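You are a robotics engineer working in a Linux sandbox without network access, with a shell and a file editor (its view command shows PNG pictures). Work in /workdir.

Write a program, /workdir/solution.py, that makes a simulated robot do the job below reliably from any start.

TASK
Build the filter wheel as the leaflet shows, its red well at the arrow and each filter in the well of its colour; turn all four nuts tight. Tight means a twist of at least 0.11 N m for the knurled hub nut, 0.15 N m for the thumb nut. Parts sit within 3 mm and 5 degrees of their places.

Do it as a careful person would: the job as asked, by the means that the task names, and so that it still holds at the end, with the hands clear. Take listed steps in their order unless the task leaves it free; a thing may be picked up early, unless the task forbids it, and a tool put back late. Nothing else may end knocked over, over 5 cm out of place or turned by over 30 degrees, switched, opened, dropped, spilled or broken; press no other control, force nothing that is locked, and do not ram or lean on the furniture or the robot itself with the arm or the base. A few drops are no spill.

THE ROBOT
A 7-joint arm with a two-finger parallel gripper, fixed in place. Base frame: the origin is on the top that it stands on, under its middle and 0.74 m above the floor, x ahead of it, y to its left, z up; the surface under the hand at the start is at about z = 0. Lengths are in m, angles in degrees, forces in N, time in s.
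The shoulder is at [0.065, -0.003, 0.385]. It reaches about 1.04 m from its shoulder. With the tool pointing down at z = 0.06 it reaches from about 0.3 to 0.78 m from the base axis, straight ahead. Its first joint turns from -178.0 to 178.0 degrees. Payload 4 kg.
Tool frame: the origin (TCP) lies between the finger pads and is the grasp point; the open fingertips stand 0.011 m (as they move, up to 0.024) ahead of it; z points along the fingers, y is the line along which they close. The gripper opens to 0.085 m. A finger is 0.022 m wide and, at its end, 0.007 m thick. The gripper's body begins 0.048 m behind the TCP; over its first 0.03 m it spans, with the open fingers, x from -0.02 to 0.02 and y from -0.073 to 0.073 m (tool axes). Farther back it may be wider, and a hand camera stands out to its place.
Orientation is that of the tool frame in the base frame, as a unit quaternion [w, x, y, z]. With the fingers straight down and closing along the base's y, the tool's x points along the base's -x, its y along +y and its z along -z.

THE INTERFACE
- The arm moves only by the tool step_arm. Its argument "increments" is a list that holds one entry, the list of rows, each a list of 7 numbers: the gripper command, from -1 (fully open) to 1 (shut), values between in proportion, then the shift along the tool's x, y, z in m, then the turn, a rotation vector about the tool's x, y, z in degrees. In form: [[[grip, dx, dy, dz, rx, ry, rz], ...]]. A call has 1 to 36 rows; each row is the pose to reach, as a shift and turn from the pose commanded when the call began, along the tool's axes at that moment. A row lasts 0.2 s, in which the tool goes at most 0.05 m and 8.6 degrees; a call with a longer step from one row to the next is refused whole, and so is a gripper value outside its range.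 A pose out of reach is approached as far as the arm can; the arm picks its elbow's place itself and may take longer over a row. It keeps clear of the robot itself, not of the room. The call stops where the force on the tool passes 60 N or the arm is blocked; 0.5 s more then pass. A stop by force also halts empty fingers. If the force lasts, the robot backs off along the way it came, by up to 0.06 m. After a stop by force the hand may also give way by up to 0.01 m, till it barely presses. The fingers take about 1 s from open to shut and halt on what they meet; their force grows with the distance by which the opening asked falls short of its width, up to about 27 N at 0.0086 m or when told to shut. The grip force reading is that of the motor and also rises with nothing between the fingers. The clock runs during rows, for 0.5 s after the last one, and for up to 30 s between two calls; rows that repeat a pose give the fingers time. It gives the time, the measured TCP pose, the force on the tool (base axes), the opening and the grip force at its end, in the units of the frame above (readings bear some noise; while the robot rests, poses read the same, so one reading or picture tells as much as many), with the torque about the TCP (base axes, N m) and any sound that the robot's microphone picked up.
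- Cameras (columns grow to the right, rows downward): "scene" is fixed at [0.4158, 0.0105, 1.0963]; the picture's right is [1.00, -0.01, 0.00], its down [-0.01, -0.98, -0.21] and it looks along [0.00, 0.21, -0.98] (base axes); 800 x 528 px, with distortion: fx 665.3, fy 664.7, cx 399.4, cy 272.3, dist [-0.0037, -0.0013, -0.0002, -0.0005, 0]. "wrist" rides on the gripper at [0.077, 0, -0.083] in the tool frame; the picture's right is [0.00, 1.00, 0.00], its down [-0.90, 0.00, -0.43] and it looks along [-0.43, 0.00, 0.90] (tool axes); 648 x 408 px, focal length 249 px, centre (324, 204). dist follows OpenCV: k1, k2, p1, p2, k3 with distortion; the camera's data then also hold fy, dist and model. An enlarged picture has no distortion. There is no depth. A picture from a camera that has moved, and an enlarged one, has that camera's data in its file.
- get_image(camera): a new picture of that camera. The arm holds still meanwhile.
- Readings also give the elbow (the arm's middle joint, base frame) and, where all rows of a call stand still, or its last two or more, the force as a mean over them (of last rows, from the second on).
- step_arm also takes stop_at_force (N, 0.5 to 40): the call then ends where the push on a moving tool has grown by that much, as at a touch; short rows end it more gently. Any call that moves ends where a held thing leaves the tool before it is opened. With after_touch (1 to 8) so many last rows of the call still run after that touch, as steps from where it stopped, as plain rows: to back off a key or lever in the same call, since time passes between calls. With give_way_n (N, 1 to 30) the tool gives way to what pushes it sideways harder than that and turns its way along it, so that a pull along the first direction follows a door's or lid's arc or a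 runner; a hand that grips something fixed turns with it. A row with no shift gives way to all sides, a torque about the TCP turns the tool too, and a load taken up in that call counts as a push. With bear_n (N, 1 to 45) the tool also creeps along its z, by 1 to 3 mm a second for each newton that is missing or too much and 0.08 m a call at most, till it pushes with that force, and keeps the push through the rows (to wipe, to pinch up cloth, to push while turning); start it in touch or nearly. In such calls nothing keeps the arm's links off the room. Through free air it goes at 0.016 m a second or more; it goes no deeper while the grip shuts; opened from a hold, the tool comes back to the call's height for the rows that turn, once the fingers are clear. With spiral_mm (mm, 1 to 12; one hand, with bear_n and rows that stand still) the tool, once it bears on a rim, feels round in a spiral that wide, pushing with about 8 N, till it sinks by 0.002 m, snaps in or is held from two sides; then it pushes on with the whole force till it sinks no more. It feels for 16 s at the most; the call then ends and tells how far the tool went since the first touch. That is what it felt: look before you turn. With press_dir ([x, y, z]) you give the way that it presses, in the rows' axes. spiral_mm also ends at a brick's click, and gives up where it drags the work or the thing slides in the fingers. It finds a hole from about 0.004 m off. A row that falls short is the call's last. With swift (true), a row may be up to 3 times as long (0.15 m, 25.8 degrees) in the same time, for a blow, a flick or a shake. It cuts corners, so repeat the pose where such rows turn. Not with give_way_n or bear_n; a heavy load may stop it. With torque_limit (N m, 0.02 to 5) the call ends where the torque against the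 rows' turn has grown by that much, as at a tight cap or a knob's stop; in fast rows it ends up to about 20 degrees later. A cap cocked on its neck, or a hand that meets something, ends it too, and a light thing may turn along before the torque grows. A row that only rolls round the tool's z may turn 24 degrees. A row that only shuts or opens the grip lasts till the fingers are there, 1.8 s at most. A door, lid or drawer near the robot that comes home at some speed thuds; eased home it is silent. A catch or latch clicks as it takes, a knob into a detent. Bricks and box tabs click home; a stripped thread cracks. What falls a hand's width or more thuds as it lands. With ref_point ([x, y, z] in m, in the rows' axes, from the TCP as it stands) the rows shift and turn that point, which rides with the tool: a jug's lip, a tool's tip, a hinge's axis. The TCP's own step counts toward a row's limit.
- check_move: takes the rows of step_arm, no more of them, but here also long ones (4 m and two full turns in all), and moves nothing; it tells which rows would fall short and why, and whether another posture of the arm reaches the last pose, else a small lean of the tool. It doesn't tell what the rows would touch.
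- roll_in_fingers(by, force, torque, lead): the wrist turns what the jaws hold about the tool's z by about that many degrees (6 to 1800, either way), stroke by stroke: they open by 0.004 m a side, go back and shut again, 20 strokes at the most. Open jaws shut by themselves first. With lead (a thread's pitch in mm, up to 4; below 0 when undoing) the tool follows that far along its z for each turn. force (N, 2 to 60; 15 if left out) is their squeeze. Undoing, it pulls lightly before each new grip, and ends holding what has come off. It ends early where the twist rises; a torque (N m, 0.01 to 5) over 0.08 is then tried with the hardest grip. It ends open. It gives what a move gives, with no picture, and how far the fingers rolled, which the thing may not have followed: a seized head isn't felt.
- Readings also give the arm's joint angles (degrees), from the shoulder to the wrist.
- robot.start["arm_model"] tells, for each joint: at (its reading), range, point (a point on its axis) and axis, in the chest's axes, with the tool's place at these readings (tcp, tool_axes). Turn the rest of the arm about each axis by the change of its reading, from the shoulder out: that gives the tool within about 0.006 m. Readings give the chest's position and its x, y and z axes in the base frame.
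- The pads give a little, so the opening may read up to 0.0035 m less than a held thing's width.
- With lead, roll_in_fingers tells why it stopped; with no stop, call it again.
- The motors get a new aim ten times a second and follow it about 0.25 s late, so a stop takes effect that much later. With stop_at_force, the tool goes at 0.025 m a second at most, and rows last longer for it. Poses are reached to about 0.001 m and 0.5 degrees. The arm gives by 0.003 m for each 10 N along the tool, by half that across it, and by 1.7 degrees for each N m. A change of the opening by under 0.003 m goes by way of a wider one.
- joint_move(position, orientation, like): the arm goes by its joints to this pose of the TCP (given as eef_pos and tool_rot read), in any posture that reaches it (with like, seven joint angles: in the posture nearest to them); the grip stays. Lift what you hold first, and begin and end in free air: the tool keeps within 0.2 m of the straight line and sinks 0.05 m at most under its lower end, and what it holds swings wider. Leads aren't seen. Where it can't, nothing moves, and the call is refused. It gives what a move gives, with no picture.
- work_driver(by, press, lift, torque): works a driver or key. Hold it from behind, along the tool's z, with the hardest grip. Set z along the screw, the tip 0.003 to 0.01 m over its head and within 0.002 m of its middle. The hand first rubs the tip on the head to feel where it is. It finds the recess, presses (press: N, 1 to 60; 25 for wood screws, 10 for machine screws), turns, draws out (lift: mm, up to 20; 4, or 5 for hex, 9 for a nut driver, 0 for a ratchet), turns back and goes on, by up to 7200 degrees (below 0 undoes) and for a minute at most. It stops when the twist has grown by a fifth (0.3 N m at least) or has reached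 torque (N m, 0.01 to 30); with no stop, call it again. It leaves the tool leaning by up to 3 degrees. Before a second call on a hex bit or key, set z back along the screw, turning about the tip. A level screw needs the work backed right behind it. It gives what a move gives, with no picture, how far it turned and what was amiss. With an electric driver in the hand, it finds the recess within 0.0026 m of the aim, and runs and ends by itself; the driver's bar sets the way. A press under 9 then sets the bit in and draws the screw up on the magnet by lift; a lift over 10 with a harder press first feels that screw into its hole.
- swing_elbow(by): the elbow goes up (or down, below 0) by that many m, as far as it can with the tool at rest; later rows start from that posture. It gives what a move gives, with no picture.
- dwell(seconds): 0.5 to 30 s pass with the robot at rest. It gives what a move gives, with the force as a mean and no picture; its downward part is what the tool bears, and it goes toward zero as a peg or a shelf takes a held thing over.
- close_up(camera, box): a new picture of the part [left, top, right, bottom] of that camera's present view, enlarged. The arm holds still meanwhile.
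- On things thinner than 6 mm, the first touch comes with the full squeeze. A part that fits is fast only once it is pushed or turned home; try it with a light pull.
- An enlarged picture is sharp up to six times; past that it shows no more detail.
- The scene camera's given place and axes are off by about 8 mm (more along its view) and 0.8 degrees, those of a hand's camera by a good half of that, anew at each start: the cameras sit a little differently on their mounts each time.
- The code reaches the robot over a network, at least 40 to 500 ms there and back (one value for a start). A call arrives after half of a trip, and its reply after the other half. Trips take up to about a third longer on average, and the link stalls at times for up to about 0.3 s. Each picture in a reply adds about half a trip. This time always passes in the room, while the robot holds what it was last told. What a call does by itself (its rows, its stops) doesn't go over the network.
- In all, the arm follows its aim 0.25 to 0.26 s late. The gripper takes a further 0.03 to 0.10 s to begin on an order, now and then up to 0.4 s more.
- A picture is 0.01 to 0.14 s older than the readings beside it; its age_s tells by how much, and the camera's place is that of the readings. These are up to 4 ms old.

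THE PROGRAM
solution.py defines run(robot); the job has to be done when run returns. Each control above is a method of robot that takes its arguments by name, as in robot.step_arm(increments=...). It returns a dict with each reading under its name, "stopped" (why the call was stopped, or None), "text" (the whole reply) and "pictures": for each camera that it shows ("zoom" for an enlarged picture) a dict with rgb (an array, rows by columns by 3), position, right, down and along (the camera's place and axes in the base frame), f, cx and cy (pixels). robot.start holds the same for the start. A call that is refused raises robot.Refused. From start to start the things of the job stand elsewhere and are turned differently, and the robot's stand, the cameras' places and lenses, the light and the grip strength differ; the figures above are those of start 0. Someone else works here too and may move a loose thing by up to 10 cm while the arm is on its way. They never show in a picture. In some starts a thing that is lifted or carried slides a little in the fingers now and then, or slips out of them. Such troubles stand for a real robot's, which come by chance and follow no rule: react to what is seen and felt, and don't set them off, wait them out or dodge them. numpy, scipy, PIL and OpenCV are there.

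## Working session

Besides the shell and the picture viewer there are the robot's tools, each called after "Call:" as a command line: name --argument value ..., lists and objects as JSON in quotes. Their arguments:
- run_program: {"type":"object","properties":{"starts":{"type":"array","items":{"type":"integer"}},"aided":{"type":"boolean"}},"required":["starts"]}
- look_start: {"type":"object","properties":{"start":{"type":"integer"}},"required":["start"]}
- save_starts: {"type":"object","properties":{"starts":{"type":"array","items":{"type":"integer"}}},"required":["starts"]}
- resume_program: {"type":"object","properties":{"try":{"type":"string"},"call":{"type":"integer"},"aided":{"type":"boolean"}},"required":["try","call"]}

Start 0 reads:
t: 0.0
eef_pos: [0.2682, 0.4726, 0.2554]
tool_rot: [0.0, 0.0, 1.0, 0.0]
contact_force: [0.2, 0.9, 0.5]
ft_torque: [-0.03, -0.01, -0.01]
width: 0.0853
grip_force: 0.1
joint angles: [62.2, 36.2, -6.4, 84.8, 4.4, 59.3, 110.3]
elbow: [0.1799, 0.2169, 0.7241]
chest position: [-0.0001, 0.0001, 0.3849]
chest axes: [[1.0, -0.0004, 0.0], [0.0004, 1.0, 0.0], [0.0, 0.0, 1.0]]
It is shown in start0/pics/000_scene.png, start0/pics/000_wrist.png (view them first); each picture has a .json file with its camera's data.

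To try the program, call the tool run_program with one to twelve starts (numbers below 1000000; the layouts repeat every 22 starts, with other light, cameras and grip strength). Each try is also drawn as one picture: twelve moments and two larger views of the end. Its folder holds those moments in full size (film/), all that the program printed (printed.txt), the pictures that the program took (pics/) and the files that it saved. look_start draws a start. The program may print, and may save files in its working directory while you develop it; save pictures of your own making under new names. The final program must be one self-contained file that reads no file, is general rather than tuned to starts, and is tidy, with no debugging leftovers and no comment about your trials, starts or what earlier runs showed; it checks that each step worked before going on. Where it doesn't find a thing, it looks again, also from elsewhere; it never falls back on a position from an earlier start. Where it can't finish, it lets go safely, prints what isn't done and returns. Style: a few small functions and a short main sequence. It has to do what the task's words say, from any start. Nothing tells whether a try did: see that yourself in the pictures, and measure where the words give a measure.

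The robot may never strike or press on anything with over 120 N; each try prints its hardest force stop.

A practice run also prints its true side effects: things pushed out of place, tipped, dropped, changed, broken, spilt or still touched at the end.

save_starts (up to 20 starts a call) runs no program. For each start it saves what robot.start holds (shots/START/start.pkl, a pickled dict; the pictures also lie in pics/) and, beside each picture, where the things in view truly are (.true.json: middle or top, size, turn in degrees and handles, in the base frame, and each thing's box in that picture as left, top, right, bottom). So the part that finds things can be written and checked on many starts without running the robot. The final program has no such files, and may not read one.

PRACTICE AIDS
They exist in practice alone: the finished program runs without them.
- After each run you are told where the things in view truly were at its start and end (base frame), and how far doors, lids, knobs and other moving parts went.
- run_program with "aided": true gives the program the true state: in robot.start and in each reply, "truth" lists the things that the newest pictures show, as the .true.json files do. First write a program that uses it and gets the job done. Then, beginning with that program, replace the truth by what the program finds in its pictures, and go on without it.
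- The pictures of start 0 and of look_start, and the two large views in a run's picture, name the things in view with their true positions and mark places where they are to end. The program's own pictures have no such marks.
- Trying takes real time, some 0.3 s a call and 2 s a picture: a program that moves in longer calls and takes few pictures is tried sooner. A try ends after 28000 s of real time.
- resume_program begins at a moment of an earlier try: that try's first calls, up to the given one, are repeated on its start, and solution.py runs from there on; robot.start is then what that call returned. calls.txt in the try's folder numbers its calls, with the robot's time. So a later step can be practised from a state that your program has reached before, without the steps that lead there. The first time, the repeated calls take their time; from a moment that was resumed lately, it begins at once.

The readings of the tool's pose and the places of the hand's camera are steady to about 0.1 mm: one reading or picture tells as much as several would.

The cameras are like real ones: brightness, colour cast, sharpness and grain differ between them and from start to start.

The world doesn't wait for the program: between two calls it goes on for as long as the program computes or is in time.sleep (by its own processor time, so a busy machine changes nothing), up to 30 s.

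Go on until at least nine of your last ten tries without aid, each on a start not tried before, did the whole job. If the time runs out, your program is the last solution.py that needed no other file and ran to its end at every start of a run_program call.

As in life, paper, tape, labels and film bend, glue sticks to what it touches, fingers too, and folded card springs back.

```bash
cd /workdir; ls -laR . | head -50; cat start0/pics/*.json
```

```text
.:
total 16
drwxr-xr-x  4 agent agent 4096 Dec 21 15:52 .
drwxr-xr-x 22 root  root  4096 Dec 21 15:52 ..
drwxr-xr-x  2 agent agent 4096 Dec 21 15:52 pics
drwxr-xr-x  3 agent agent 4096 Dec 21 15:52 start0

./pics:
total 8
drwxr-xr-x 2 agent agent 4096 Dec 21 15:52 .
drwxr-xr-x 4 agent agent 4096 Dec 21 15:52 ..

./start0:
total 12
drwxr-xr-x 3 agent agent 4096 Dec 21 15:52 .
drwxr-xr-x 4 agent agent 4096 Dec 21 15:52 ..
drwxr-xr-x 2 agent agent 4096 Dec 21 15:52 pics

./start0/pics:
total 860
drwxr-xr-x 2 agent agent   4096 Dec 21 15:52 .
drwxr-xr-x 3 agent agent   4096 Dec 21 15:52 ..
-rw-r--r-- 1 agent agent    279 Jan  1  1970 000_scene.json
-rw-r--r-- 1 agent agent 497648 Jan  1  1970 000_scene.png
-rw-r--r-- 1 agent agent    195 Jan  1  1970 000_wrist.json
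-rw-r--r-- 1 agent agent 364491 Jan  1  1970 000_wrist.png
{"position": [0.4158, 0.0105, 1.0963], "right": [0.9999, -0.0121, 0.0], "down": [-0.0118, -0.9773, -0.2117], "along": [0.0026, 0.2116, -0.9773], "f": 665.3, "cx": 399.4, "cy": 272.3, "fy": 664.7, "dist": [-0.0037, -0.0013, -0.0002, -0.0005, 0], "model": "radial", "age_s": 0.106}{"position": [0.1917, 0.4719, 0.3385], "right": [0.0007, 1.0, 0.0008], "down": [0.9023, -0.0009, 0.4313], "along": [0.4313, 0.0005, -0.9023], "f": 249.3, "cx": 324.0, "cy": 204.0, "age_s": 0.026}
```

View /workdir/start0/pics/000_scene.png

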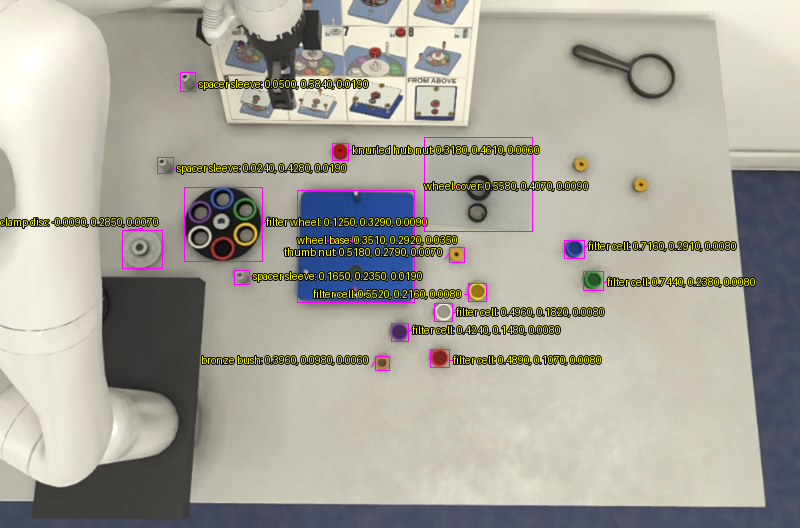

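View /workdir/start0/pics/000_wrist.png

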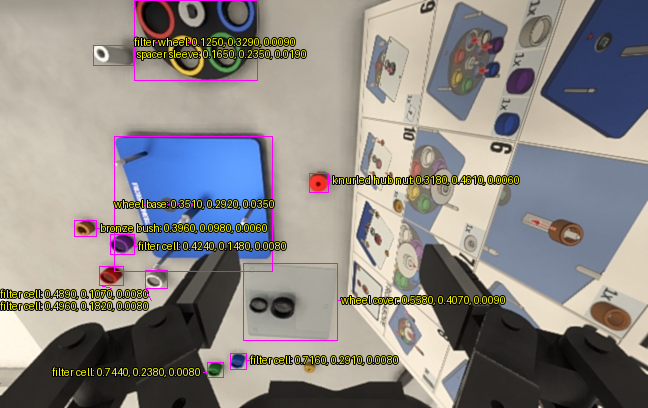

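Call:
save_starts --starts '[0,1,2,3,4,5,6,7,8,9,10,11,12,13,14,15,16,17,18,19]'

```text
shots/0: start.pkl, pics/000_scene.true.json, pics/000_wrist.true.json
shots/1: start.pkl, pics/000_scene.true.json, pics/000_wrist.true.json
shots/2: start.pkl, pics/000_scene.true.json, pics/000_wrist.true.json
shots/3: start.pkl, pics/000_scene.true.json, pics/000_wrist.true.json
shots/4: start.pkl, pics/000_scene.true.json, pics/000_wrist.true.json
shots/5: start.pkl, pics/000_scene.true.json, pics/000_wrist.true.json
shots/6: start.pkl, pics/000_scene.true.json, pics/000_wrist.true.json
shots/7: start.pkl, pics/000_scene.true.json, pics/000_wrist.true.json
shots/8: start.pkl, pics/000_scene.true.json, pics/000_wrist.true.json
shots/9: start.pkl, pics/000_scene.true.json, pics/000_wrist.true.json
shots/10: start.pkl, pics/000_scene.true.json, pics/000_wrist.true.json
shots/11: start.pkl, pics/000_scene.true.json, pics/000_wrist.true.json
shots/12: start.pkl, pics/000_scene.true.json, pics/000_wrist.true.json
shots/13: start.pkl, pics/000_scene.true.json, pics/000_wrist.true.json
shots/14: start.pkl, pics/000_scene.true.json, pics/000_wrist.true.json
shots/15: start.pkl, pics/000_scene.true.json, pics/000_wrist.true.json
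shots/16: start.pkl, pics/000_scene.true.json, pics/000_wrist.true.json
shots/17: start.pkl, pics/000_scene.true.json, pics/000_wrist.true.json
shots/18: start.pkl, pics/000_scene.true.json, pics/000_wrist.true.json
shots/19: start.pkl, pics/000_scene.true.json, pics/000_wrist.true.json
```

```bash
cd /workdir; ls -R shots | head -30; cat shots/0/pics/*.true.json; nproc; free -g; python3 -c "import cv2,scipy,numpy;print(cv2.__version__,scipy.__version__,numpy.__version__)"; python3 --version; pip list 2>/dev/null
```

```text
shots:
0
1
10
11
12
13
14
15
16
17
18
19
2
3
4
5
6
7
8
9

shots/0:
pics
start.pkl

shots/0/pics:
000_scene.json
000_scene.png
000_scene.true.json
{"time_s": 0.0, "things": [{"name": "wheel base", "centre": [0.351, 0.292, 0.035], "size": [0.19, 0.187, 0.069], "yaw": 0.0, "tilt": 0, "foot_top_z": [0.0, 0.069], "box": [297, 190, 414, 302]}, {"name": "bronze bush", "centre": [0.396, 0.098, 0.006], "size": [0.022, 0.021, 0.012], "yaw": 77.0, "tilt": 0, "foot_top_z": [0.0, 0.012], "box": [375, 356, 389, 370]}, {"name": "filter wheel", "centre": [0.125, 0.329, 0.009], "size": [0.128, 0.128, 0.018], "yaw": 4.0, "tilt": 0, "foot_top_z": [0.0, 0.018], "box": [184, 187, 262, 261]}, {"name": "filter cell", "centre": [0.489, 0.107, 0.008], "size": [0.028, 0.028, 0.015], "yaw": 105.0, "tilt": 0, "foot_top_z": [0.0, 0.015], "box": [430, 349, 449, 367]}, {"name": "filter cell", "centre": [0.552, 0.216, 0.008], "size": [0.028, 0.028, 0.015], "yaw": -50.0, "tilt": 0, "foot_top_z": [0.0, 0.015], "box": [468, 283, 486, 301]}, {"name": "filter cell", "centre": [0.744, 0.238, 0.008], "size": [0.028, 0.028, 0.015], "yaw": 36.0, "tilt": 0, "foot_top_z": [0.0, 0.015], "box": [583, 271, 603, 290]}, {"name": "filter cell", "centre": [0.716, 0.291, 0.008], "size": [0.028, 0.028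, 0.015], "yaw": -67.0, "tilt": 0, "foot_top_z": [0.0, 0.015], "box": [564, 240, 584, 258]}, {"name": "filter cell", "centre": [0.424, 0.148, 0.008], "size": [0.028, 0.028, 0.015], "yaw": 88.0, "tilt": 0, "foot_top_z": [0.0, 0.015], "box": [391, 323, 408, 341]}, {"name": "filter cell", "centre": [0.496, 0.182, 0.008], "size": [0.028, 0.028, 0.015], "yaw": 69.0, "tilt": 0, "foot_top_z": [0.0, 0.015], "box": [434, 303, 452, 321]}, {"name": "clamp disc", "centre": [-0.009, 0.285, 0.007], "size": [0.066, 0.066, 0.013], "yaw": -31.0, "tilt": 0, "foot_top_z": [0.0, 0.013], "box": [122, 230, 162, 268]}, {"name": "spacer sleeve", "centre": [0.05, 0.584, 0.019], "size": [0.016, 0.016, 0.037], "yaw": -62.0, "tilt": 0, "foot_top_z": [0.0, 0.037], "box": [180, 72, 195, 91]}, {"name": "spacer sleeve", "centre": [0.165, 0.235, 0.019], "size": [0.016, 0.016, 0.037], "yaw": -149.0, "tilt": 0, "foot_top_z": [0.0, 0.037], "box": [234, 270, 249, 284]}, {"name": "spacer sleeve", "centre": [0.024, 0.428, 0.019], "size": [0.016, 0.016, 0.037], "yaw": 128.0, "tilt": 0, "foot_top_z": [0.0, 0.037], "box": [157, 157, 173, 173]}, {"name": "wheel cover", "centre": [0.558, 0.407, 0.009], "size": [0.176, 0.158, 0.018], "yaw": -4.0, "tilt": 0, "foot_top_z": [0.0, 0.018], "box": [424, 137, 532, 231]}, {"name": "knurled hub nut", "centre": [0.318, 0.461, 0.006], "size": [0.026, 0.026, 0.012], "yaw": -104.0, "tilt": 0, "foot_top_z": [0.0, 0.012], "box": [332, 143, 348, 160]}, {"name": "thumb nut", "centre": [0.518, 0.279, 0.007], "size": [0.023, 0.023, 0.013], "yaw": 18.0, "tilt": 0, "foot_top_z": [0.0, 0.013], "box": [449, 247, 464, 262]}]}{"time_s": 0.0, "things": [{"name": "wheel base", "centre": [0.351, 0.292, 0.035], "size": [0.19, 0.187, 0.069], "yaw": 0.0, "tilt": 0, "foot_top_z": [0.0, 0.069], "box":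 [114, 136, 272, 271]}, {"name": "bronze bush", "centre": [0.396, 0.098, 0.006], "size": [0.022, 0.021, 0.012], "yaw": 77.0, "tilt": 0, "foot_top_z": [0.0, 0.012], "box": [74, 220, 96, 236]}, {"name": "filter wheel", "centre": [0.125, 0.329, 0.009], "size": [0.128, 0.128, 0.018], "yaw": 4.0, "tilt": 0, "foot_top_z": [0.0, 0.018], "box": [134, 0, 257, 80]}, {"name": "filter cell", "centre": [0.489, 0.107, 0.008], "size": [0.028, 0.028, 0.015], "yaw": 105.0, "tilt": 0, "foot_top_z": [0.0, 0.015], "box": [99, 266, 123, 285]}, {"name": "filter cell", "centre": [0.552, 0.216, 0.008], "size": [0.028, 0.028, 0.015], "yaw": -50.0, "tilt": 0, "foot_top_z": [0.0, 0.015]}, {"name": "filter cell", "centre": [0.744, 0.238, 0.008], "size": [0.028, 0.028, 0.015], "yaw": 36.0, "tilt": 0, "foot_top_z": [0.0, 0.015], "box": [207, 362, 223, 377]}, {"name": "filter cell", "centre": [0.716, 0.291, 0.008], "size": [0.028, 0.028, 0.015], "yaw": -67.0, "tilt": 0, "foot_top_z": [0.0, 0.015], "box": [230, 353, 246, 369]}, {"name": "filter cell", "centre": [0.424, 0.148, 0.008], "size": [0.028, 0.028, 0.015], "yaw": 88.0, "tilt": 0, "foot_top_z": [0.0, 0.015], "box": [110, 234, 134, 254]}, {"name": "filter cell", "centre": [0.496, 0.182, 0.008], "size": [0.028, 0.028, 0.015], "yaw": 69.0, "tilt": 0, "foot_top_z": [0.0, 0.015], "box": [145, 270, 167, 288]}, {"name": "clamp disc", "centre": [-0.009, 0.285, 0.007], "size": [0.066, 0.066, 0.013], "yaw": -31.0, "tilt": 0, "foot_top_z": [0.0, 0.013]}, {"name": "spacer sleeve", "centre": [0.05, 0.584, 0.019], "size": [0.016, 0.016, 0.037], "yaw": -62.0, "tilt": 0, "foot_top_z": [0.0, 0.037]}, {"name": "spacer sleeve", "centre": [0.165, 0.235, 0.019], "size": [0.016, 0.016, 0.037], "yaw": -149.0, "tilt": 0, "foot_top_z": [0.0, 0.037], "box": [93, 45, 133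, 65]}, {"name": "spacer sleeve", "centre": [0.024, 0.428, 0.019], "size": [0.016, 0.016, 0.037], "yaw": 128.0, "tilt": 0, "foot_top_z": [0.0, 0.037]}, {"name": "wheel cover", "centre": [0.558, 0.407, 0.009], "size": [0.176, 0.158, 0.018], "yaw": -4.0, "tilt": 0, "foot_top_z": [0.0, 0.018], "box": [243, 263, 337, 340]}, {"name": "knurled hub nut", "centre": [0.318, 0.461, 0.006], "size": [0.026, 0.026, 0.012], "yaw": -104.0, "tilt": 0, "foot_top_z": [0.0, 0.012], "box": [309, 173, 328, 192]}, {"name": "thumb nut", "centre": [0.518, 0.279, 0.007], "size": [0.023, 0.023, 0.013], "yaw": 18.0, "tilt": 0, "foot_top_z": [0.0, 0.013]}]}2
               total        used        free      shared  buff/cache   available
Mem:               3           0           3           0           0           3
Swap:              0           0           0
4.12.0 1.16.1 2.3.5
Python 3.13.15
```

```bash
cd /workdir; python3 -c "
import pickle,numpy as np
s=pickle.load(open('shots/0/start.pkl','rb'))
def sh(d,p=''):
    for k,v in d.items():
        if isinstance(v,dict): print(p+k); sh(v,p+'  ')
        elif isinstance(v,np.ndarray) and v.size>30: print(p+k,v.shape,v.dtype)
        else: print(p+k,repr(v))
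sh(s)
"
mkdir -p v; python3 -c "
from PIL import Image
for g in range(5):
    im=Image.new('RGB',(1600,1056))
    for i in range(4):
        im.paste(Image.open(f'shots/{g*4+i}/pics/000_scene.png'),((i%2)*800,(i//2)*528))
    im.save(f'v/m{g}.png')
"
```

```text
stopped None
text 't: 0.0\neef_pos: [0.2682, 0.4726, 0.2554]\ntool_rot: [0.0, 0.0, 1.0, 0.0]\ncontact_force: [0.2, 0.9, 0.5]\nft_torque: [-0.03, -0.01, -0.01]\nwidth: 0.0853\ngrip_force: 0.1\njoint angles: [62.2, 36.2, -6.4, 84.8, 4.4, 59.3, 110.3]\nelbow: [0.1799, 0.2169, 0.7241]\nchest position: [-0.0001, 0.0001, 0.3849]\nchest axes: [[1.0, -0.0004, 0.0], [0.0004, 1.0, 0.0], [0.0, 0.0, 1.0]]'
t 0.0
eef_pos [0.2682, 0.4726, 0.2554]
tool_rot [0.0, 0.0, 1.0, 0.0]
contact_force [0.2, 0.9, 0.5]
ft_torque [-0.03, -0.01, -0.01]
width 0.0853
grip_force 0.1
joint angles [62.2, 36.2, -6.4, 84.8, 4.4, 59.3, 110.3]
elbow [0.1799, 0.2169, 0.7241]
chest position [-0.0001, 0.0001, 0.3849]
chest axes [[1.0, -0.0004, 0.0], [0.0004, 1.0, 0.0], [0.0, 0.0, 1.0]]
pictures
  scene
    position array([0.4158, 0.0105, 1.0963])
    right array([ 0.9999, -0.0121,  0.    ])
    down array([-0.0118, -0.9773, -0.2117])
    along array([ 0.0026,  0.2116, -0.9773])
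    f 665.3
    cx 399.4
    cy 272.3
    fy 664.7
    dist array([-0.0037, -0.0013, -0.0002, -0.0005,  0.    ])
    model 'radial'
    age_s 0.106
    rgb (528, 800, 3) uint8
  wrist
    position array([0.1917, 0.4719, 0.3385])
    right array([7.e-04, 1.e+00, 8.e-04])
    down array([ 9.023e-01, -9.000e-04,  4.313e-01])
    along array([ 4.313e-01,  5.000e-04, -9.023e-01])
    f 249.3
    cx 324.0
    cy 204.0
    age_s 0.026
    rgb (408, 648, 3) uint8
arm_model
  at [62.24, 36.16, -6.39, 84.76, 4.38, 59.32, 110.34]
  range [[-175.0, 175.0], [-126.0, 126.0], [-175.0, 175.0], [2.0, 145.0], [-175.0, 175.0], [-117.0, 117.0], [-175.0, 175.0]]
  point [[0.06, 0.0, -0.1283], [0.0648, -0.0025, 0.0], [0.1282, 0.1044, 0.1699], [0.1802, 0.2166, 0.3402], [0.2367, 0.3872, 0.2343], [0.2682, 0.4726, 0.1802], [0.268, 0.4727, 0.0128]]
  axis [[0.0, 0.0, 1.0], [-0.8849, 0.4658, 0.0], [-0.2748, -0.5221, -0.8074], [-0.9212, 0.3834, 0.0656], [-0.2993, -0.8064, 0.5101], [-0.9375, 0.3479, 0.0], [-0.0001, -0.0001, 1.0]]
  slides [False, False, False, False, False, False, False]
  tcp [0.2681, 0.4727, -0.1293]
  tool_axes [[-1.0, 0.0004, -0.0001], [0.0003, 1.0, 0.0001], [0.0001, 0.0001, -1.0]]
```

View /workdir/v/m0.png

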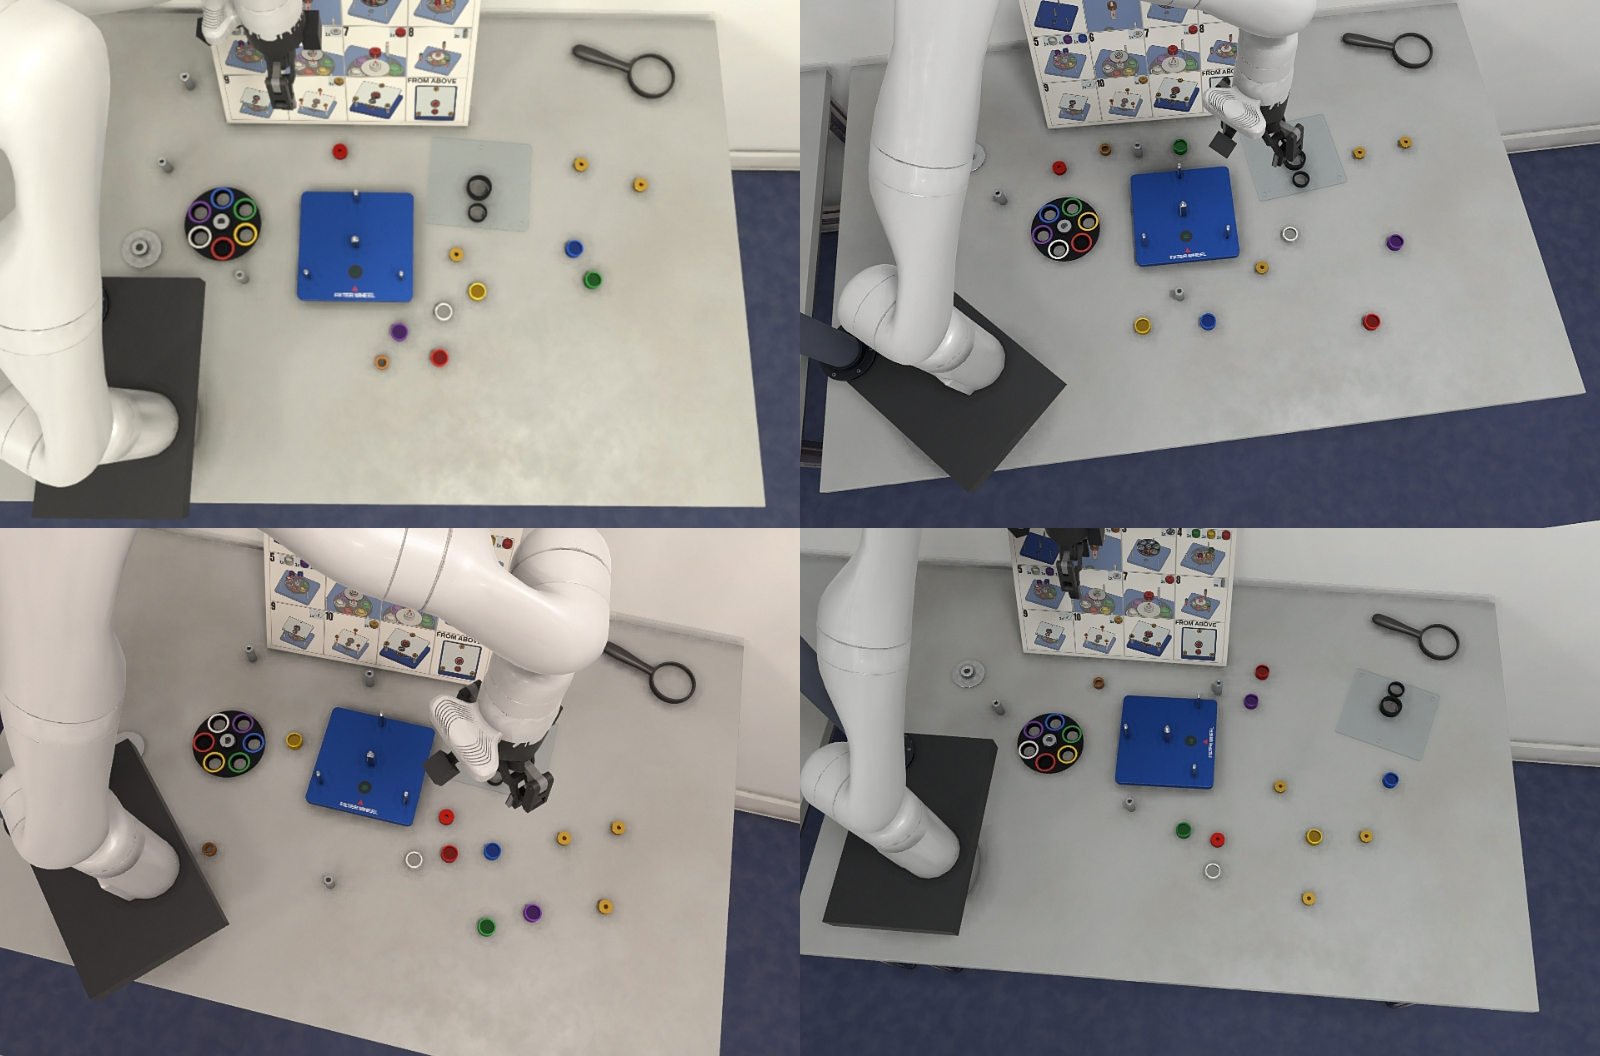

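View /workdir/v/m1.png

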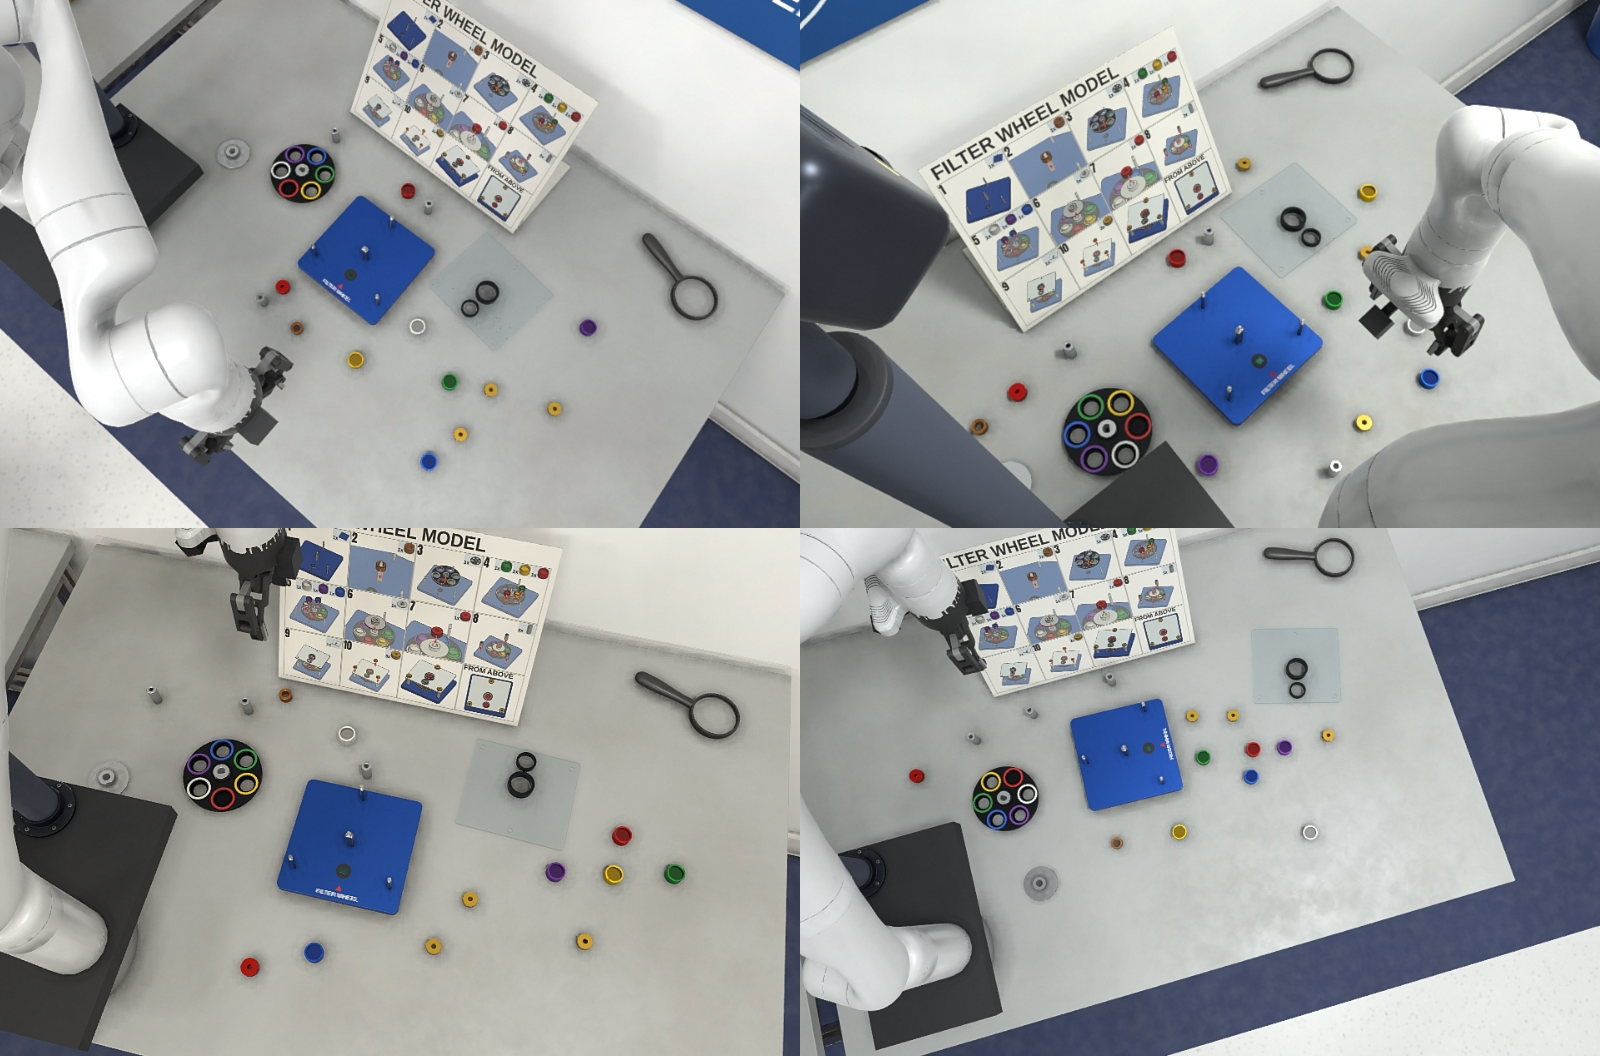

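View /workdir/v/m2.png

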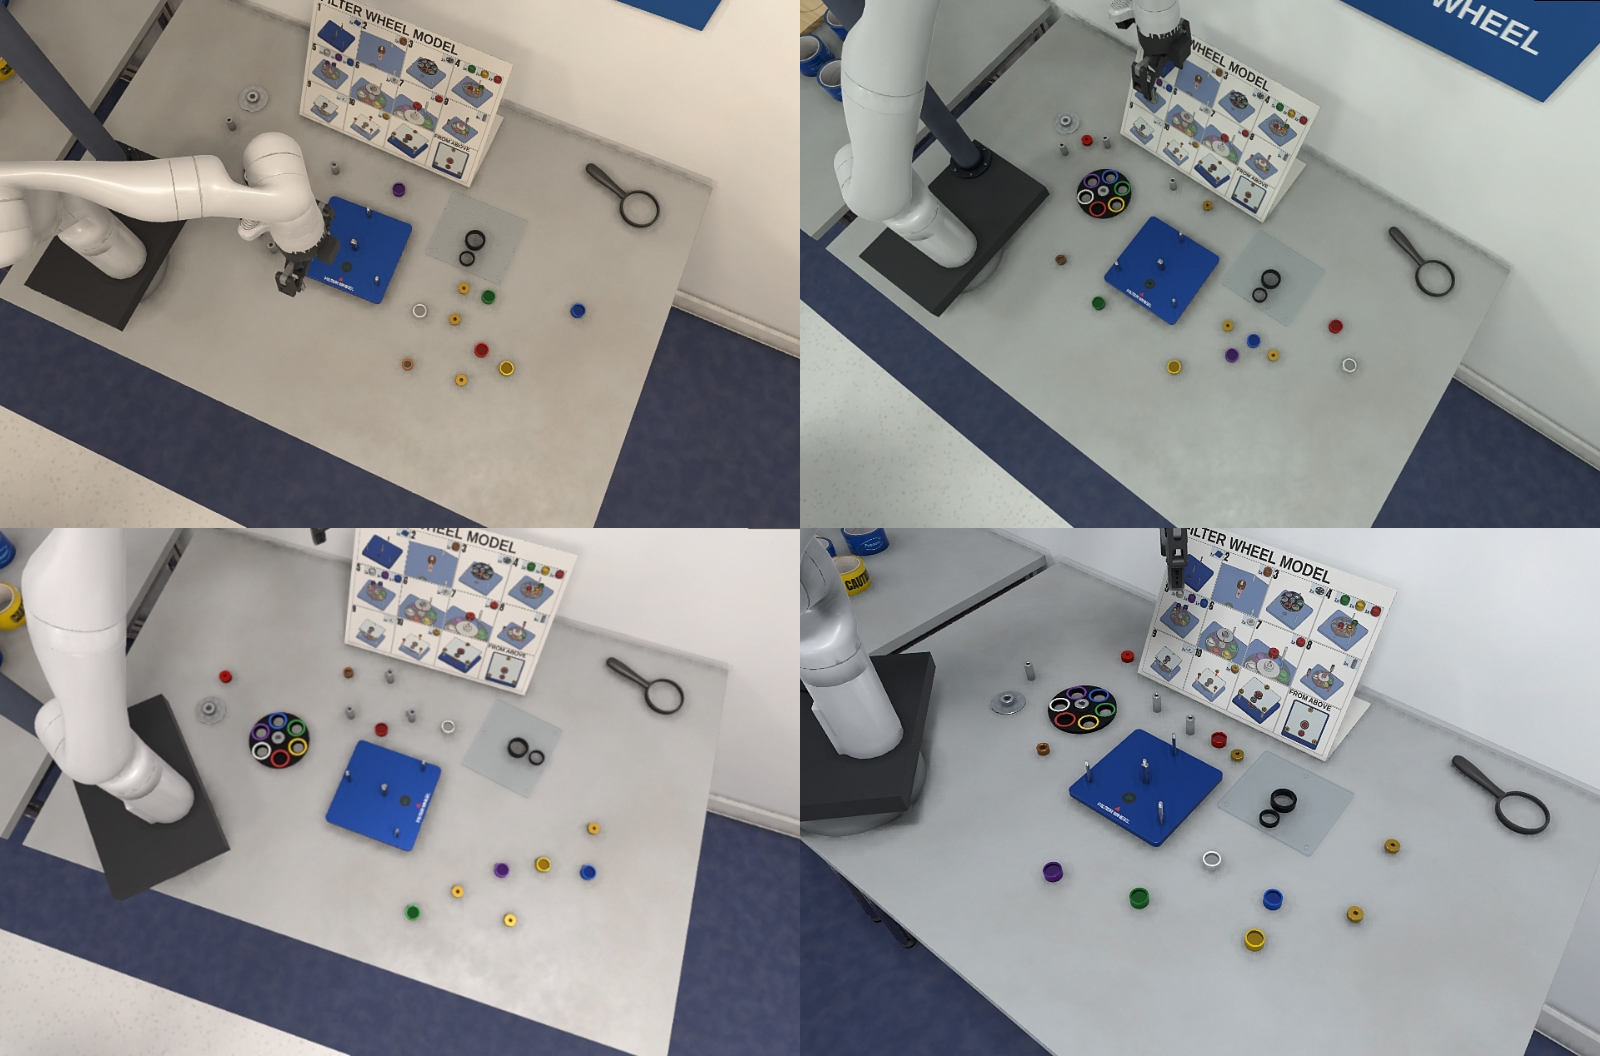

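View /workdir/v/m3.png

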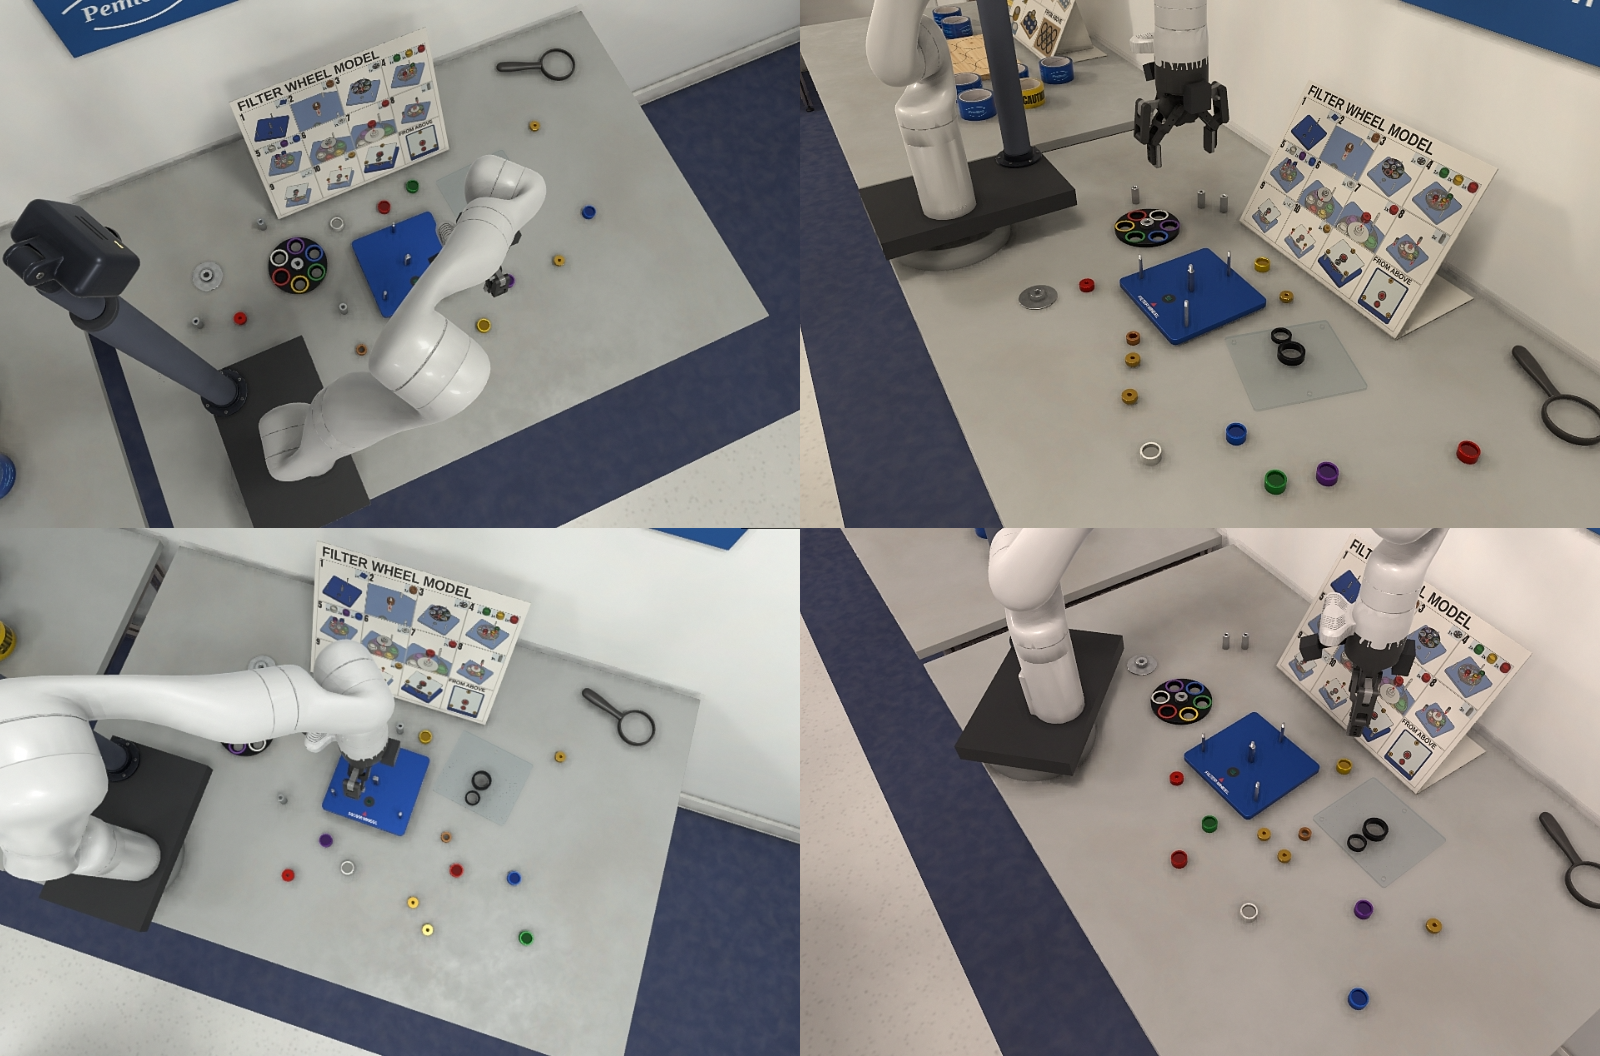

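View /workdir/v/m4.png

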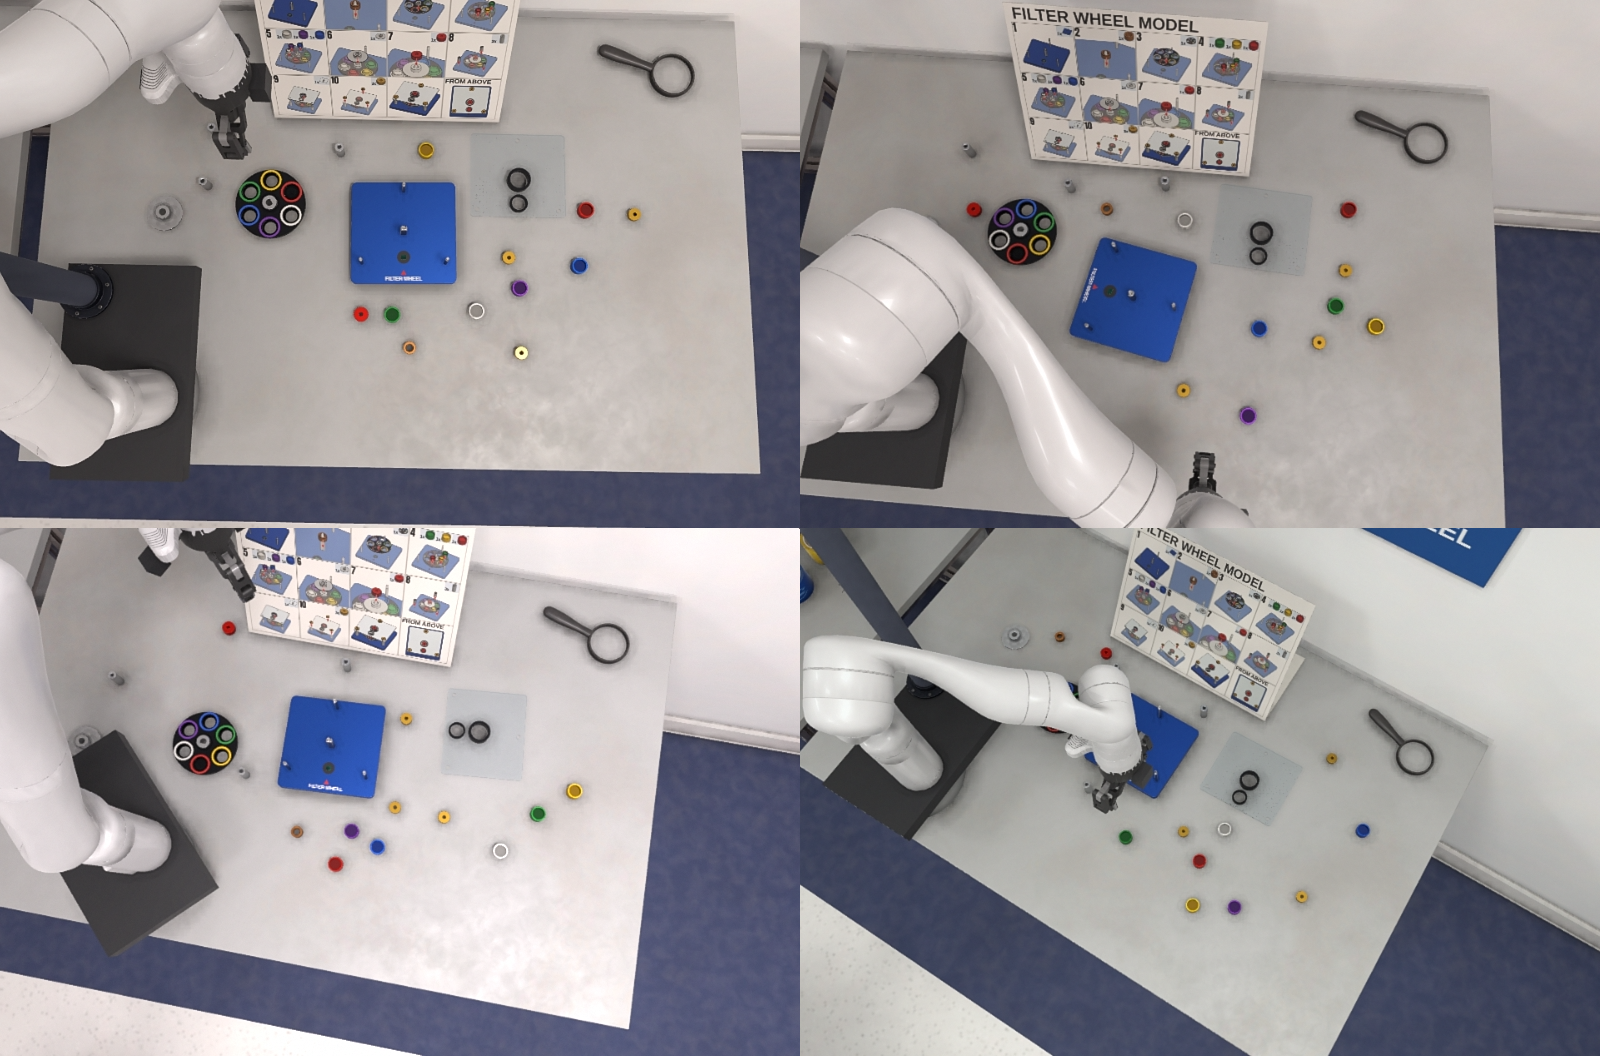

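Call:
save_starts --starts '[20,21,22,23,24,25,26,27,28,29,30,31,32,33,34,35,36,37,38,39]'

```text
shots/20: start.pkl, pics/000_scene.true.json, pics/000_wrist.true.json
shots/21: start.pkl, pics/000_scene.true.json, pics/000_wrist.true.json
shots/22: start.pkl, pics/000_scene.true.json, pics/000_wrist.true.json
shots/23: start.pkl, pics/000_scene.true.json, pics/000_wrist.true.json
shots/24: start.pkl, pics/000_scene.true.json, pics/000_wrist.true.json
shots/25: start.pkl, pics/000_scene.true.json, pics/000_wrist.true.json
shots/26: start.pkl, pics/000_scene.true.json, pics/000_wrist.true.json
shots/27: start.pkl, pics/000_scene.true.json, pics/000_wrist.true.json
shots/28: start.pkl, pics/000_scene.true.json, pics/000_wrist.true.json
shots/29: start.pkl, pics/000_scene.true.json, pics/000_wrist.true.json
shots/30: start.pkl, pics/000_scene.true.json, pics/000_wrist.true.json
shots/31: start.pkl, pics/000_scene.true.json, pics/000_wrist.true.json
shots/32: start.pkl, pics/000_scene.true.json, pics/000_wrist.true.json
shots/33: start.pkl, pics/000_scene.true.json, pics/000_wrist.true.json
shots/34: start.pkl, pics/000_scene.true.json, pics/000_wrist.true.json
shots/35: start.pkl, pics/000_scene.true.json, pics/000_wrist.true.json
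shots/36: start.pkl, pics/000_scene.true.json, pics/000_wrist.true.json
shots/37: start.pkl, pics/000_scene.true.json, pics/000_wrist.true.json
shots/38: start.pkl, pics/000_scene.true.json, pics/000_wrist.true.json
shots/39: start.pkl, pics/000_scene.true.json, pics/000_wrist.true.json
```

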